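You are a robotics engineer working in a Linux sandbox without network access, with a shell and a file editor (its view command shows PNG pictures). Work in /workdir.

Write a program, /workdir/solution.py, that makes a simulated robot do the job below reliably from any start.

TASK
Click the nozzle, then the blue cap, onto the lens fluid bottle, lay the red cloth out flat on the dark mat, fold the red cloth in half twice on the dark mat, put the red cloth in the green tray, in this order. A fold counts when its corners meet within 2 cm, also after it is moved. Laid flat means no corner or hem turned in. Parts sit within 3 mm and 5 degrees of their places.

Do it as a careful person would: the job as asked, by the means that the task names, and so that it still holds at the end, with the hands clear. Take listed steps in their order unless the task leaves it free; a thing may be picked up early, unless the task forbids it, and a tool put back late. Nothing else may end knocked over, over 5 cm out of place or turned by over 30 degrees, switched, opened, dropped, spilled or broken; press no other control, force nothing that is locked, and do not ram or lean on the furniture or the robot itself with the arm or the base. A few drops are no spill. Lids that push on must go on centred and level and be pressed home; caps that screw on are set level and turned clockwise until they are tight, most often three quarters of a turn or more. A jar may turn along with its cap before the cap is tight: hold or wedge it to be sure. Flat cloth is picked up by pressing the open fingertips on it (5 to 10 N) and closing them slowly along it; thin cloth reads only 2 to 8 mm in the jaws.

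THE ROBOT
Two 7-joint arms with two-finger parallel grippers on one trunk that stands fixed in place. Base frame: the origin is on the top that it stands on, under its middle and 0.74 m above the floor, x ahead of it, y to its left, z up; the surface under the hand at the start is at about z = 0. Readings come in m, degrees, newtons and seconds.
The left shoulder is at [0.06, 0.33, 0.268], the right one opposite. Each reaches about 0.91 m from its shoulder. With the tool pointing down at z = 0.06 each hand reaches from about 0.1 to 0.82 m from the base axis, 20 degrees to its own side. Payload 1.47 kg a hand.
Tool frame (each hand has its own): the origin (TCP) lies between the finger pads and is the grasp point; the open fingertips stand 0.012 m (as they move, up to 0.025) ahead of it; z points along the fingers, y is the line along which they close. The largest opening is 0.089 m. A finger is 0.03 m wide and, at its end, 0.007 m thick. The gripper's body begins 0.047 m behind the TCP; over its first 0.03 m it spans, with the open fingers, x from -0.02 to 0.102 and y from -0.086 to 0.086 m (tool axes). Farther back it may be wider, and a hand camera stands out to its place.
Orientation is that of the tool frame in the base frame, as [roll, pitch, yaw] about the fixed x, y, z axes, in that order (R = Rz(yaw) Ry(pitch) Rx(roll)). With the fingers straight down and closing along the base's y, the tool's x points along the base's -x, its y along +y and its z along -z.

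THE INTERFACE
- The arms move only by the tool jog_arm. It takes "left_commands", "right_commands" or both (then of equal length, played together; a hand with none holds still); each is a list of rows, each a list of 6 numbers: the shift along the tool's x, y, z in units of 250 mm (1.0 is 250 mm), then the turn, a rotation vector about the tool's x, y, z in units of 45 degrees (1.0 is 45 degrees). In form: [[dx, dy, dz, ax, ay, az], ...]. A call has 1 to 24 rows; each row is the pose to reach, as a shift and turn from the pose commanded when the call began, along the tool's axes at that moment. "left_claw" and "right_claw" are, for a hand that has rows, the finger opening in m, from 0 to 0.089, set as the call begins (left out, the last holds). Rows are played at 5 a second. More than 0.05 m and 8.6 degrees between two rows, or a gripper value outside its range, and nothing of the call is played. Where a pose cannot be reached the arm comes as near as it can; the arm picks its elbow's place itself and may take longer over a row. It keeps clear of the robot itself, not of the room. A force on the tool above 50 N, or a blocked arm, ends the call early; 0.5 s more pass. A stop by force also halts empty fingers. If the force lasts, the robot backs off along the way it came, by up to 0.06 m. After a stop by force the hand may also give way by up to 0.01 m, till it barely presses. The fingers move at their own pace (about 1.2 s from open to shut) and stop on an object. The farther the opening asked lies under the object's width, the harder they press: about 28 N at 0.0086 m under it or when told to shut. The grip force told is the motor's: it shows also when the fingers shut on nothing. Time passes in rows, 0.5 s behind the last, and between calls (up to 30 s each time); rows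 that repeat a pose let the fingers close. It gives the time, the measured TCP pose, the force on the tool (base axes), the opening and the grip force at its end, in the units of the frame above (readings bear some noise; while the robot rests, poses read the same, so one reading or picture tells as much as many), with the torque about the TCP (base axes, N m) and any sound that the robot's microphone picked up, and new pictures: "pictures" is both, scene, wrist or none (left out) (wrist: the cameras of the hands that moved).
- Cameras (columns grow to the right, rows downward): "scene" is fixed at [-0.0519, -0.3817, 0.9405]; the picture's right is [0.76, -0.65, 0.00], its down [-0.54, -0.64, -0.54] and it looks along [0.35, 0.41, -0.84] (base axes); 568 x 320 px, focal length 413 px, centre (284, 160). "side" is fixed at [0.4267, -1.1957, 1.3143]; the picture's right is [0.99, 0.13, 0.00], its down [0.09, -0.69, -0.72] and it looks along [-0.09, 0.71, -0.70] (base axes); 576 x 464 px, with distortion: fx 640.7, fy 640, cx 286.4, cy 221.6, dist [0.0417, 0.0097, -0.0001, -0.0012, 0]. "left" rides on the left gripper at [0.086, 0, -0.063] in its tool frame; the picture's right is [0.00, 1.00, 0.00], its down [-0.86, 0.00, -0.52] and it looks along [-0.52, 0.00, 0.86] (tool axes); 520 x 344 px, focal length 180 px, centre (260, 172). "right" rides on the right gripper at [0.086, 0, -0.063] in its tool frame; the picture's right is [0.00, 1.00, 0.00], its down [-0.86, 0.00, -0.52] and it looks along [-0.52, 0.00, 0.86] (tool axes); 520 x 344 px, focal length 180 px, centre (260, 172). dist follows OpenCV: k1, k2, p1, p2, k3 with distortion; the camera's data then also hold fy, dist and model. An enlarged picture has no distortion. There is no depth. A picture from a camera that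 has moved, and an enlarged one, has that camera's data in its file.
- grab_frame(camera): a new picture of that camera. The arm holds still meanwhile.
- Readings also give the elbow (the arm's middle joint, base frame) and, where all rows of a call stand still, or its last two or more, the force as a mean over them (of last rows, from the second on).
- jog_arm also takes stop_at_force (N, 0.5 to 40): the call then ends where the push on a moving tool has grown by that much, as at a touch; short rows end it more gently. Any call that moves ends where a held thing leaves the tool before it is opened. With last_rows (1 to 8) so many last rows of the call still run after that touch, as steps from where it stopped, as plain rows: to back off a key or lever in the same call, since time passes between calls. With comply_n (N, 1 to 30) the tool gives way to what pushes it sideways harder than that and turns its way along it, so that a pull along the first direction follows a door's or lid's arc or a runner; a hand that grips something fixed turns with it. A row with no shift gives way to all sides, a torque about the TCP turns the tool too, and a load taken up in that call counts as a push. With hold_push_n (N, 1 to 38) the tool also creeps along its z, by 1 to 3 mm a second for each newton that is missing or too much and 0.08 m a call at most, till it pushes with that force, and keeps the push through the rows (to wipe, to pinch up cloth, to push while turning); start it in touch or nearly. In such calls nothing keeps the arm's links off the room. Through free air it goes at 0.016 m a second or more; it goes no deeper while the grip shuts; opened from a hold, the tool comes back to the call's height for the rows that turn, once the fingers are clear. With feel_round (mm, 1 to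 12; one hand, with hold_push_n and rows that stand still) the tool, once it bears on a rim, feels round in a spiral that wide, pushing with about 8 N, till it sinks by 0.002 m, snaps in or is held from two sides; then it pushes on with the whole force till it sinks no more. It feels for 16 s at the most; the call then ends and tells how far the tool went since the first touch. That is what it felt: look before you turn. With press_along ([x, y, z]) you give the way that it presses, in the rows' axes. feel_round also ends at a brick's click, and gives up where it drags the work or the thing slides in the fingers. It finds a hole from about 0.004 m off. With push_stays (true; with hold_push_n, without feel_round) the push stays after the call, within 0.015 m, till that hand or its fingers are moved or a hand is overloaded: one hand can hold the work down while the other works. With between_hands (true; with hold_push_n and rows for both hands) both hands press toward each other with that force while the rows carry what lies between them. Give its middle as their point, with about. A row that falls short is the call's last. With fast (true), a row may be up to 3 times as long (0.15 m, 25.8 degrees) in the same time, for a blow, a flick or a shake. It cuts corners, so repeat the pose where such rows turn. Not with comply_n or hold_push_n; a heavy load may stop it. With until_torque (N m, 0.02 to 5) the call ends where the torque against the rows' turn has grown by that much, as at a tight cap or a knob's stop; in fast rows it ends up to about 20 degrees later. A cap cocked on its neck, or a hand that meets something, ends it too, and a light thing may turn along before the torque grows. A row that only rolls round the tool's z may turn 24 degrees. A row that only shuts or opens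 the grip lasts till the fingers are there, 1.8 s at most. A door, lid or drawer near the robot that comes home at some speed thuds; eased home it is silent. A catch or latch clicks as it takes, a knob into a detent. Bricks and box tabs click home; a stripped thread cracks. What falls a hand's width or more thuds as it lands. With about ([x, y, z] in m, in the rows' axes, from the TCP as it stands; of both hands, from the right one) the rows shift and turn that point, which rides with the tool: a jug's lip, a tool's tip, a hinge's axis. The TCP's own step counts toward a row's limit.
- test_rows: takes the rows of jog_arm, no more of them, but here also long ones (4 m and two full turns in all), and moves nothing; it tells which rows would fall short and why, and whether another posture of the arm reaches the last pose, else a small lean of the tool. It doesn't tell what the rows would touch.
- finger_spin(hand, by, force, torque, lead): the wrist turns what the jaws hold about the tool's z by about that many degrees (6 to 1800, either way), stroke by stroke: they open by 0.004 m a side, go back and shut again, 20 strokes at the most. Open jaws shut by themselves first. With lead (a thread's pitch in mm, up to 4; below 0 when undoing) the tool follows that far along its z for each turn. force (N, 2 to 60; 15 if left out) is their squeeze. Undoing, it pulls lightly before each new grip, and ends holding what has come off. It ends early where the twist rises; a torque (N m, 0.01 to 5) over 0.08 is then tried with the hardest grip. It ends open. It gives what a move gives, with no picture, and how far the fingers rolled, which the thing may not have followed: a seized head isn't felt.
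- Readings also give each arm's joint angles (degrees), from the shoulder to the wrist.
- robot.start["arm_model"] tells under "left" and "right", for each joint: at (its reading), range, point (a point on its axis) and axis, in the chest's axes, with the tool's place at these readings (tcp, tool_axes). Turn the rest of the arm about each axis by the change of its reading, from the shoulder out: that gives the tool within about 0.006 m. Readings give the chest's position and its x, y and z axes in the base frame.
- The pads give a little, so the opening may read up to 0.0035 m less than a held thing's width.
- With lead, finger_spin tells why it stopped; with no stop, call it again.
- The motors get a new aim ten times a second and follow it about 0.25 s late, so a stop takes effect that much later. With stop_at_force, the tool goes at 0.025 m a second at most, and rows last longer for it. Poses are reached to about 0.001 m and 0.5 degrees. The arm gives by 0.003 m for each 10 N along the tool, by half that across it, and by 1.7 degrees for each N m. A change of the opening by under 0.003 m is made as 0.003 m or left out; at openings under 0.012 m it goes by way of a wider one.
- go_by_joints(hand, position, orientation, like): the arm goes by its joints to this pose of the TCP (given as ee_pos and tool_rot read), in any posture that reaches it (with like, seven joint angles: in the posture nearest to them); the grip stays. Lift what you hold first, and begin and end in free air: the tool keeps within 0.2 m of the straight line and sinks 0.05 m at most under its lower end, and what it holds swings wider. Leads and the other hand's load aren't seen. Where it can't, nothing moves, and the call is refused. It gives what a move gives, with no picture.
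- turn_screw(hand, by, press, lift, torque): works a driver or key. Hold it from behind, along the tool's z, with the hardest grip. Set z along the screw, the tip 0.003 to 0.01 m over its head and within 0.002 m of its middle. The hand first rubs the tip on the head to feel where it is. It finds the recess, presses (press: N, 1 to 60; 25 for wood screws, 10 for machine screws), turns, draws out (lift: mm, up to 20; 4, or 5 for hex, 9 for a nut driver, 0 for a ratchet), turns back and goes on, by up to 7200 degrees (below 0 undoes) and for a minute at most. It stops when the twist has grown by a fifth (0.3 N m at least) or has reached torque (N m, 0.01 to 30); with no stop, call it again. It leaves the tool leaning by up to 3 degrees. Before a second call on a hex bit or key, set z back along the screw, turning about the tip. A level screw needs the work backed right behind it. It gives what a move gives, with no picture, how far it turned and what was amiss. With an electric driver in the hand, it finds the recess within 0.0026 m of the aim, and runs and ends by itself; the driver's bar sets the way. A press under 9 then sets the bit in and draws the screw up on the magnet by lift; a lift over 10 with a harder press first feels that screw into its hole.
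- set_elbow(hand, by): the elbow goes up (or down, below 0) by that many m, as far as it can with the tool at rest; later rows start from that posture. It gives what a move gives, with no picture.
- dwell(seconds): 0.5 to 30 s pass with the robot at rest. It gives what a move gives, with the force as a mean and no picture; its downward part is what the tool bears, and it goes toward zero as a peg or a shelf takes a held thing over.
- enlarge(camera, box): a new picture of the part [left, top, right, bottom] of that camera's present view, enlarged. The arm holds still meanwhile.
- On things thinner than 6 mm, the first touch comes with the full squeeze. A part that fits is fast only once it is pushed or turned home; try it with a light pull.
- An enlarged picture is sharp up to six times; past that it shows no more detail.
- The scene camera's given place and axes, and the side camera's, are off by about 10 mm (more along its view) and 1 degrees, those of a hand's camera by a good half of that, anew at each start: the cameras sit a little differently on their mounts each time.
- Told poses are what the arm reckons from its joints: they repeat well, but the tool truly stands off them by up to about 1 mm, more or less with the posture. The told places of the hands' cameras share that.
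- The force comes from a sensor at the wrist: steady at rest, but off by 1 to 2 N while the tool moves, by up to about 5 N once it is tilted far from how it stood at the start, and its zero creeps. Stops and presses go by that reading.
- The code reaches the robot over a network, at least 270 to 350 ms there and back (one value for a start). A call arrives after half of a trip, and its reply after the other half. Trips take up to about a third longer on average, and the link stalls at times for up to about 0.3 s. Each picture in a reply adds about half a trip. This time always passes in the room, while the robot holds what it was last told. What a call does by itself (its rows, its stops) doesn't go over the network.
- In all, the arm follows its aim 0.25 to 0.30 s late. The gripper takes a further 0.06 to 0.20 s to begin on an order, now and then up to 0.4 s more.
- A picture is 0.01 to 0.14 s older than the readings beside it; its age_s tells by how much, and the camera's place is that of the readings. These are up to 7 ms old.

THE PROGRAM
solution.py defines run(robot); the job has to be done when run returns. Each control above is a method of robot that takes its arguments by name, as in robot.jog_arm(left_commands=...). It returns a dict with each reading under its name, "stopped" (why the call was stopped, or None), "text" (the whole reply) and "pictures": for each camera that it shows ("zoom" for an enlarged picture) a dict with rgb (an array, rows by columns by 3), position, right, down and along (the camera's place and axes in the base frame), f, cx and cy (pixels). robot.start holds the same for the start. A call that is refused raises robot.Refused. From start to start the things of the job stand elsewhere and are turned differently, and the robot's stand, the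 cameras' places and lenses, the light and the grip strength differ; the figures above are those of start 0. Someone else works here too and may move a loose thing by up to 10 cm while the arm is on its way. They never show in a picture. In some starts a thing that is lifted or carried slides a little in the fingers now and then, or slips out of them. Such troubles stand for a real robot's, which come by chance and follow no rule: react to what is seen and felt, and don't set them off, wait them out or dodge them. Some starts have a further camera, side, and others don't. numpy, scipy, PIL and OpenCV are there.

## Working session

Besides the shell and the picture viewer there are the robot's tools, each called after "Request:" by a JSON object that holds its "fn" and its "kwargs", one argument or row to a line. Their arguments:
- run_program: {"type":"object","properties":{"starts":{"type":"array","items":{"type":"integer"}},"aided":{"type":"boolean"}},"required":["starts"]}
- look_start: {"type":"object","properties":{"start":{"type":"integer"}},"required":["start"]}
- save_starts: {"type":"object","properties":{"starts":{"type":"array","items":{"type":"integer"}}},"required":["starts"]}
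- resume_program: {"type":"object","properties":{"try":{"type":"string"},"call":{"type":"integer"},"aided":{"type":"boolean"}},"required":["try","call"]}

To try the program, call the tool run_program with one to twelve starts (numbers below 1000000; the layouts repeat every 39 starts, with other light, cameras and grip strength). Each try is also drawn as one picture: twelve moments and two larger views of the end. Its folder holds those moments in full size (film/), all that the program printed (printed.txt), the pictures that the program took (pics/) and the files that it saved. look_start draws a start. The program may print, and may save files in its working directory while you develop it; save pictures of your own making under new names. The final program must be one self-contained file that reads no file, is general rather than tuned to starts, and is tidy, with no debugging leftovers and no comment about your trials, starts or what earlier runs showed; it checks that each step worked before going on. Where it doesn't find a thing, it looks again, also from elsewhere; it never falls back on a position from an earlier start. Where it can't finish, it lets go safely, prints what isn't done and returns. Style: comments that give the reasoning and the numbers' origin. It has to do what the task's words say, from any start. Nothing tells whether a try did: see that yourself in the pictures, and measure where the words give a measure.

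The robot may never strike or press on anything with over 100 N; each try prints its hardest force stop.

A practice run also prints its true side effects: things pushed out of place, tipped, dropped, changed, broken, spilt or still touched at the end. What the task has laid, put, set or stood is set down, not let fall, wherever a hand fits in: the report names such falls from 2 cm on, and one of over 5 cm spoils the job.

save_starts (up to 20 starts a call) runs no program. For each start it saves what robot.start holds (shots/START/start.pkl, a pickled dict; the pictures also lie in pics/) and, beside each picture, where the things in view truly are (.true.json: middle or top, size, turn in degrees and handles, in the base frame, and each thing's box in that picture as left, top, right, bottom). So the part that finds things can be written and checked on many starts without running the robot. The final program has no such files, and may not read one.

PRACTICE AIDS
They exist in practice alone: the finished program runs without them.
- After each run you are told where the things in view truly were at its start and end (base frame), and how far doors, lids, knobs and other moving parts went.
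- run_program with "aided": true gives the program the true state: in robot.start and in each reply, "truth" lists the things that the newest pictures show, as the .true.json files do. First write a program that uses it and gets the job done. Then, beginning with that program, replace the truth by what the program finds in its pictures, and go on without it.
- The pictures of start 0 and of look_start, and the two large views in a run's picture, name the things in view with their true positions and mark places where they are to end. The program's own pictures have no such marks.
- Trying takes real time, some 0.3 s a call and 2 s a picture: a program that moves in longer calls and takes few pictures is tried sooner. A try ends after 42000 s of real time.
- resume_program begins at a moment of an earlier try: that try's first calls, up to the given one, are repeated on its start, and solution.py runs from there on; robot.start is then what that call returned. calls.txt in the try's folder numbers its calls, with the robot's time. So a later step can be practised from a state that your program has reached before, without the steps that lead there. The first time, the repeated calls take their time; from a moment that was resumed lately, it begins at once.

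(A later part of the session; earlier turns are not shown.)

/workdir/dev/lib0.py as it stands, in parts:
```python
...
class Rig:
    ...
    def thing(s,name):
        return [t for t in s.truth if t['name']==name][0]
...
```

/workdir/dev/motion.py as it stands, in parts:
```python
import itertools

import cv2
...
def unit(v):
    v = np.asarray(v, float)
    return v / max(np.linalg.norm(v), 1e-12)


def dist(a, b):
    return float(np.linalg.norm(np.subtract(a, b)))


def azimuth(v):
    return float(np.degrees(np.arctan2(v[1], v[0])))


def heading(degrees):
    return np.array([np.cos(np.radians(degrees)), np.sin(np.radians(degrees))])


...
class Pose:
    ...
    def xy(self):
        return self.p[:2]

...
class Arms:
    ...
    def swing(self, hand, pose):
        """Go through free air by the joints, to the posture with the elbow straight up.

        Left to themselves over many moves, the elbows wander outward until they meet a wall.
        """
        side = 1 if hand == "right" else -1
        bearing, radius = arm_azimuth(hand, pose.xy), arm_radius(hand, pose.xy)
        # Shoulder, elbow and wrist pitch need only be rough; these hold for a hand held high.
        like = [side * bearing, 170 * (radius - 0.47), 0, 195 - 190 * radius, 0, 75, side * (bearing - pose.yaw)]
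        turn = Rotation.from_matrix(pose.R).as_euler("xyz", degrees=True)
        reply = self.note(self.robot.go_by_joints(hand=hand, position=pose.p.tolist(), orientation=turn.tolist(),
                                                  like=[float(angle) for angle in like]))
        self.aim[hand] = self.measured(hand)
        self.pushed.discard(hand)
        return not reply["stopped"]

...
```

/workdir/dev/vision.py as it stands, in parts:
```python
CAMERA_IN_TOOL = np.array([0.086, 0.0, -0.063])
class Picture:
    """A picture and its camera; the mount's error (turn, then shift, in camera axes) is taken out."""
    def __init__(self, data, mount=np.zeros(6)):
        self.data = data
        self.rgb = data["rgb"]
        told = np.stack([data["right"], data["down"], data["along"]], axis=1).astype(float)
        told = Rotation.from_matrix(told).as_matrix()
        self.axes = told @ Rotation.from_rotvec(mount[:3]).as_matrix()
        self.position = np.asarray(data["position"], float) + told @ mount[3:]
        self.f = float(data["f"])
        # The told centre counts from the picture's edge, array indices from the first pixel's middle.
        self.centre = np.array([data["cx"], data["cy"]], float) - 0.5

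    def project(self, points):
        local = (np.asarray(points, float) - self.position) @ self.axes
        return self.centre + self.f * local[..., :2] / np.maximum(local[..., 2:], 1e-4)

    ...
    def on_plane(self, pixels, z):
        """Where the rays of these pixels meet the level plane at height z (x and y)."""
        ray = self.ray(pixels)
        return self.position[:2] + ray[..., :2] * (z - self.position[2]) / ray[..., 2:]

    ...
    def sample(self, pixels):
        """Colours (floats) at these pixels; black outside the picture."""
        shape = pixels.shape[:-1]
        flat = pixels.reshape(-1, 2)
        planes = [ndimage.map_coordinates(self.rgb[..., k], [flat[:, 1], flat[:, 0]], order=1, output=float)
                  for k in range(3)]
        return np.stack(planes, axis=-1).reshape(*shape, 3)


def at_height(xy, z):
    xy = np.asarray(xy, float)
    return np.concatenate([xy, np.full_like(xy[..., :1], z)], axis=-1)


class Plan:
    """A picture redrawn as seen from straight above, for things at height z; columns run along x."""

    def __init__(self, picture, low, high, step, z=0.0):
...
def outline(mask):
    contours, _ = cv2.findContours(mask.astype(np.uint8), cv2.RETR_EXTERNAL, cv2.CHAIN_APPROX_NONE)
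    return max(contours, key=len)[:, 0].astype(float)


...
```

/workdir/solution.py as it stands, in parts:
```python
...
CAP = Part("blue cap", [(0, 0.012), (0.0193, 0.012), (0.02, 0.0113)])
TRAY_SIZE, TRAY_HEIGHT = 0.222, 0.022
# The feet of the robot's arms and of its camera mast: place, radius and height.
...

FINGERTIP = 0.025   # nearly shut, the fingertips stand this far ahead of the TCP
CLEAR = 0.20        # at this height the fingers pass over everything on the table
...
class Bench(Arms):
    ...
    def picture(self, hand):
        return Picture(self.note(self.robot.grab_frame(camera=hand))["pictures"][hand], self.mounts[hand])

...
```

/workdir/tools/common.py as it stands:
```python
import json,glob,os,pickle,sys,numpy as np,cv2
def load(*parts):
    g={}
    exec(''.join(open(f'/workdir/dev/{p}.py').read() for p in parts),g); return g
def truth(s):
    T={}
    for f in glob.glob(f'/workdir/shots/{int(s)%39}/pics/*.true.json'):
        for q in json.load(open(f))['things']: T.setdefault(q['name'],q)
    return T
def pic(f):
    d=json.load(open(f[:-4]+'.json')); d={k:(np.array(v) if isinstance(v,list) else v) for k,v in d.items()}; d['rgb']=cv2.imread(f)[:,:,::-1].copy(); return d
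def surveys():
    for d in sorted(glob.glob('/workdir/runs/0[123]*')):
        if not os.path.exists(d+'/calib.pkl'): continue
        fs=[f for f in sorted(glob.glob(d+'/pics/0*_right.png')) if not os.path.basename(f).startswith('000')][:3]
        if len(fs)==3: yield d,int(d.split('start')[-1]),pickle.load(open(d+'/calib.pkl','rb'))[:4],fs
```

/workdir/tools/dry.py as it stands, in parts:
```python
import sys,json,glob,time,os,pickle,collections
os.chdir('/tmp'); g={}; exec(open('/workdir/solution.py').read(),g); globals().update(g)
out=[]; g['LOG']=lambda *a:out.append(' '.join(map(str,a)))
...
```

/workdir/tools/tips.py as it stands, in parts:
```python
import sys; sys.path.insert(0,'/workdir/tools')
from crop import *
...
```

View /workdir/views/s.png

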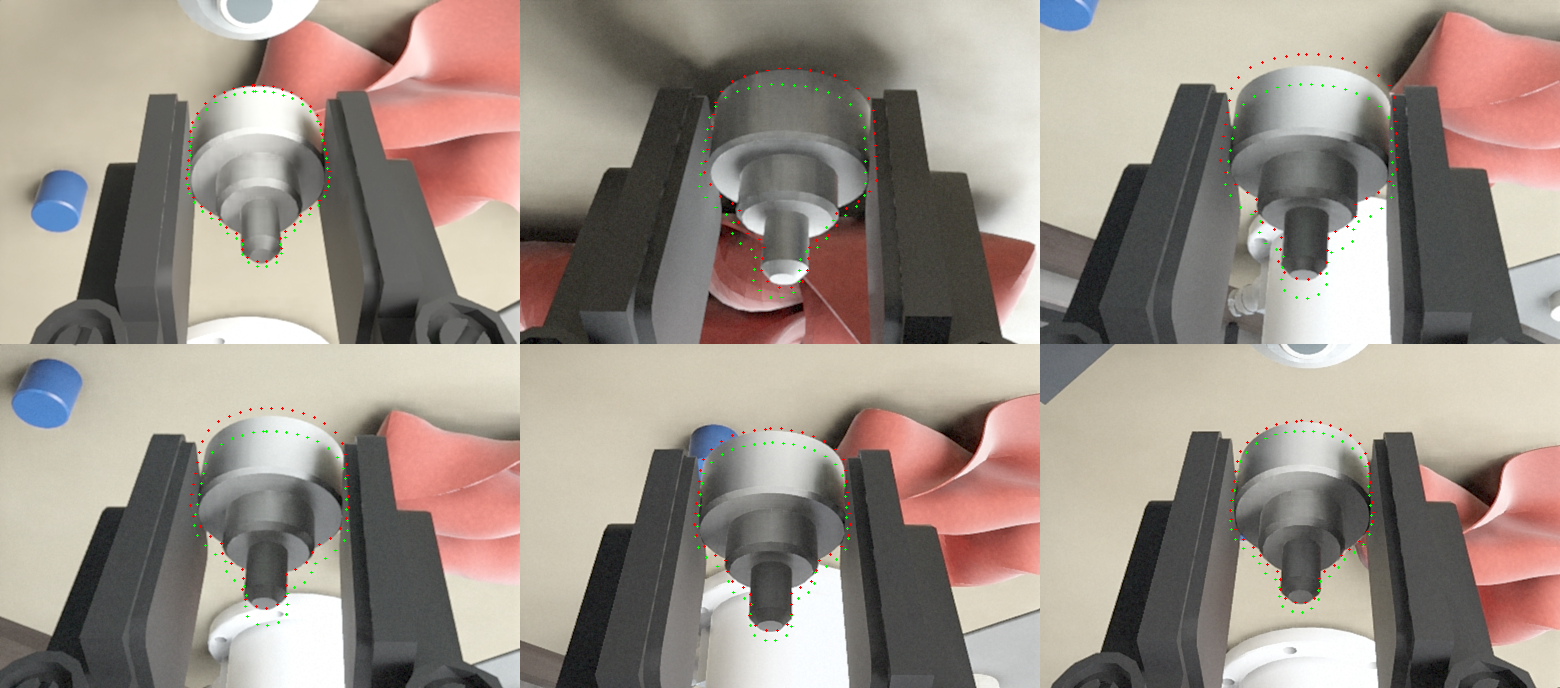

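```bash
cd /workdir && cat > dev/things.py <<'E'

UP = np.array([0.0, 0.0, 1.0])
Sight = collections.namedtuple("Sight", "score share foot axis")


def tilted(tilt, toward):
    return np.array([*heading(toward) * np.sin(np.radians(tilt)), np.cos(np.radians(tilt))])


class Part:
    """A small round part: (height, radius) pairs up its side, and the tilts in which it can lie after a fall."""

    def __init__(self, name, profile, lies=()):
        self.name, self.profile, self.lies = name, np.array(profile), lies
        self.radius, self.height = self.profile[:, 1].max(), self.profile[-1, 0]
        self.rim = self.profile[self.profile[:, 1] == self.radius][-1, 0]

    def carrying(self, other, seat):
        """This part with another on it, whose foot is at the height `seat`."""
        return Part(self.name, [*self.profile[self.profile[:, 0] < seat], *other.profile + (seat, 0)])

    def resting(self, xy, axis=UP):
        """The foot's place when the part rests on the table with this axis, the middle of its widest piece over xy."""
        lowest = np.min(self.profile @ (axis[2], -np.hypot(*axis[:2])))
        return np.array([*(xy - self.rim / 2 * axis[:2]), 0.0 if axis[2] == 1 else -lowest])

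    def ring(self, foot, axis, height, radius):
        a = unit(np.cross(axis, (0.3, 0.9, 0.2)))
        return foot + height * axis + radius * heading(np.arange(0, 360, 8)).T @ [a, np.cross(axis, a)]

    def silhouette(self, picture, foot, axis=UP):
        """Pixels on the part's outline, with its foot and axis so, and the outward direction at each."""
        rings = np.array([picture.project(self.ring(foot, axis, *step)) for step in self.profile])
        low = rings.min(axis=(0, 1))
        scale = 300 / np.ptp(rings, axis=(0, 1)).max()
        canvas = np.zeros((310, 310), np.uint8)
        for pair in zip(rings, rings[1:]):
            cv2.fillConvexPoly(canvas, cv2.convexHull(np.rint((np.vstack(pair) - low) * scale + 4).astype(np.int32)), 1)
        line = ndimage.gaussian_filter1d(outline(canvas), 2, axis=0, mode="wrap")
        along = (np.roll(line, -2, axis=0) - np.roll(line, 2, axis=0))[::8]
        return (line[::8] - 4) / scale + low, along[:, ::-1] * (-1, 1) / np.linalg.norm(along, axis=1, keepdims=True)

    def match(self, picture, foot, reach, axis=UP):
        """Shift the part level, by up to `reach`, till its outline lies on edges of the picture.

        The sight's share is how much of the outline has an edge under it: 0.6 to 1 for the real thing.
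        """
        foot = np.array(foot, float)
        for span in (reach, 0.002, 0.0006):
            pixels, normals = self.silhouette(picture, foot, axis)
            waist = foot + self.rim / 2 * axis
            per_metre = picture.f / dist(foot, picture.position)
            step = span * per_metre / 14
            shifts = np.mgrid[-14:15, -14:15].reshape(2, -1).T * step
            contrast = picture.contrast(pixels + shifts[:, None], normals * max(step, 0.0004 * per_metre), 0.6 * step)
            scores = np.sqrt(np.minimum(contrast, 0.6)).mean(axis=1)
            foot[:2] += picture.on_plane(picture.project(waist) + shifts[scores.argmax()], waist[2]) - waist[:2]
        return Sight(scores.max(), np.mean(contrast[scores.argmax()] > 0.12), foot, axis)

    def find(self, picture, xy, reach):
        """The best sight of the part near xy: standing, or else lying in any direction."""
        def lying(tilt, toward):
            return self.match(picture, self.resting(xy, tilted(tilt, toward)), reach, tilted(tilt, toward))

        best = self.match(picture, self.resting(xy), reach)
        for tilt in self.lies if best.share < 0.93 else ():
            rough = max(range(0, 360, 20), key=lambda toward: lying(tilt, toward).score)
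            best = max([best] + [lying(tilt, rough + more) for more in range(-12, 13, 4)], key=lambda sight: sight.score)
        return best


BOTTLE = Part("bottle", [(0.002, 0.024), (0.057, 0.024), (0.065, 0.017), (0.0655, 0.008), (0.074, 0.008)])
# A fallen nozzle lies on its skirt, or tips on till its spout meets the table.
NOZZLE = Part("nozzle", [(0.0007, 0.0135), (0.0118, 0.0135), (0.0126, 0.0128), (0.0127, 0.0073), (0.0195, 0.0073),
                         (0.020, 0.0033), (0.027, 0.0033), (0.028, 0.002)], lies=(90, 124))
CAP = Part("blue cap", [(0, 0.0118), (0.0193, 0.0118), (0.02, 0.011)], lies=(90,))
E
python3 - <<'E'
s=open('/workdir/solution.py').read()
a=s.index('TRAY_SIZE, TRAY_HEIGHT = '); b=s.index('FINGERTIP = 0.025')
open('/workdir/dev/things.py','a').write(s[a:b].rstrip()+'\n')
p='/workdir/dev/motion.py'; s=open(p).read().replace('import itertools\n','import collections\nimport itertools\n',1); open(p,'w').write(s)
p='/workdir/dev/vision.py'; s=open(p).read()
s=s.replace('''        return np.stack(planes, axis=-1).reshape(*shape, 3)
''','''        return np.stack(planes, axis=-1).reshape(*shape, 3)

    def contrast(self, pixels, across, blur):
        """How much the colours to both sides of a grid of pixels differ, as a ratio (so shade matters little)."""
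        blur = round(max(blur, 1.0) * 2) / 2
        if blur not in self.blurred:
            self.blurred[blur] = cv2.GaussianBlur(np.log(self.rgb.astype(np.float32) + 12), (0, 0), blur)
        a, b = (cv2.remap(self.blurred[blur], (pixels + side * across).astype(np.float32), None, cv2.INTER_LINEAR,
                          borderMode=cv2.BORDER_REPLICATE) for side in (-1, 1))
        return np.linalg.norm(a - b, axis=-1)
''')
s=s.replace('''        self.rgb = data["rgb"]
''','''        self.rgb, self.blurred = data["rgb"], {}
''')
open(p,'w').write(s)
E
cat > /tmp/q7.py <<'E'
import sys,time; sys.path.insert(0,'/workdir/tools')
from common import *
g=load('motion','vision','space','things'); globals().update(g)
np.set_printoptions(precision=2,suppress=True,linewidth=200)
PP={p.name:p for p in (BOTTLE,NOZZLE,CAP)}
D=pickle.load(open('/tmp/D.pkl','rb')); last=None; T={}
for d in D:
    if d['tag']!='held': continue
    p,R=d['pose']; P=Picture({**d['pic'],'position':p+R@CAMERA_IN_TOOL},d['mount']); part=PP[d['part']]
    f0=np.array(d['truth']['centre'])-(0,0,part.height/2)
    if f0[2]<.03:
        ray=unit(f0-P.position)
        a=max((part.match(P,f0+ray*k,.008) for k in (-.006,-.003,0,.003,.006)),key=lambda s:s.score); last=R.T@(a.foot-p); lt=R.T@(f0-p)
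    else:
        b=part.match(P,p+R@last,.007); T.setdefault((d['s'],d['part']),[]).append([*((R.T@(b.foot-p)-last)*1000)[:2],a.share,b.share,last[1]*1000,(last-lt)[2]*1000])
for k,v in T.items(): v=np.array(v); print(k,len(v),'max',np.abs(v[:,:2]).max(0),'shares',v[:,2:4].min(0),'y,z',v[:,4:].mean(0),v[:,4:].std(0))
S=pickle.load(open('/workdir/runs/035_start16/seen.pkl','rb')); out=[]
for i in (40,41,44,45,46,42,43):
    d=S[i];p,R=d['pose']; P=Picture({**d['pic'],'position':p+R@CAMERA_IN_TOOL},d['mount']); t=time.time()
    s=NOZZLE.find(P,d['foot'][:2],.012); print(i,'%.2f %.2f'%s[:2],(s.foot+s.axis*.014-d['truth']['centre'])*1000,s.axis,azimuth(s.axis),time.time()-t)
E
python3 /tmp/q7.py
```

```text
(0, 'nozzle') 2 max [0.35 0.08] shares [0.93 0.9 ] y,z [-0.09  1.07] [0.04 1.06]
(0, 'blue cap') 1 max [0.23 0.14] shares [1. 1.] y,z [-0.12  2.  ] [0. 0.]
(16, 'nozzle') 3 max [0.13 0.36] shares [0.89 0.85] y,z [-0.26  1.47] [0.08 1.03]
(35, 'nozzle') 3 max [0.31 0.21] shares [0.9  0.87] y,z [-0.16  0.75] [0.08 1.06]
(35, 'blue cap') 1 max [0.52 0.24] shares [1.   0.98] y,z [-0.47 -0.  ] [0. 0.]
(15, 'nozzle') 1 max [0.08 0.07] shares [0.94 0.95] y,z [ 0.71 -0.13] [0. 0.]
(15, 'blue cap') 1 max [0.02 0.17] shares [1. 1.] y,z [0.49 0.01] [0. 0.]
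(30, 'nozzle') 1 max [0.1  0.02] shares [0.96 0.83] y,z [ 0.28 -0.21] [0. 0.]
(30, 'blue cap') 4 max [5.63 0.6 ] shares [0.99 0.69] y,z [-0.11 -0.08] [0.06 0.06]
(21, 'nozzle') 6 max [0.71 0.31] shares [0.84 0.9 ] y,z [-0.69 -0.  ] [0.08 0.  ]
(21, 'blue cap') 5 max [0.85 0.5 ] shares [0.98 0.98] y,z [-0.81 -0.88] [0.13 1.08]
(31, 'nozzle') 1 max [0.13 0.09] shares [0.9  0.88] y,z [ 0. -0.] [0. 0.]
(31, 'blue cap') 1 max [0.44 0.56] shares [0.99 0.81] y,z [0.32 0.  ] [0. 0.]
(9, 'nozzle') 6 max [0.78 0.22] shares [0.94 0.94] y,z [0.6  1.35] [0.06 0.16]
(7, 'nozzle') 6 max [0.74 0.17] shares [0.88 0.91] y,z [0.16 1.21] [0.16 0.87]
(2, 'nozzle') 1 max [0.18 0.13] shares [0.97 0.94] y,z [-0.33 -2.17] [0. 0.]
(2, 'blue cap') 2 max [0.86 0.13] shares [0.99 1.  ] y,z [-0.49 -2.  ] [0.1  0.05]
40 0.67 0.91 [-0.84  0.03  0.01] [ 0.09 -0.82 -0.56] -84.00000000000003 0.5762619972229004
41 0.61 0.88 [-0.77  0.69  0.01] [ 0.09 -0.82 -0.56] -84.00000000000003 0.5110068321228027
44 0.71 1.00 [-0.08  0.53  0.01] [ 0.09 -0.82 -0.56] -84.00000000000003 0.5449211597442627
45 0.70 0.97 [-2.38  1.62  0.01] [ 0.09 -0.82 -0.56] -84.00000000000003 0.5223512649536133
46 0.67 0.90 [-0.58  0.91  0.01] [ 0.09 -0.82 -0.56] -84.00000000000003 0.5272073745727539
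42 0.37 0.40 [-330.93  143.36    3.5 ] [-0.98  0.21  0.  ] 168.0 0.4986691474914551
43 0.33 0.44 [-287.47 -249.08    0.01] [-0.64 -0.53 -0.56] -140.00000000000003 0.5296952724456787
```

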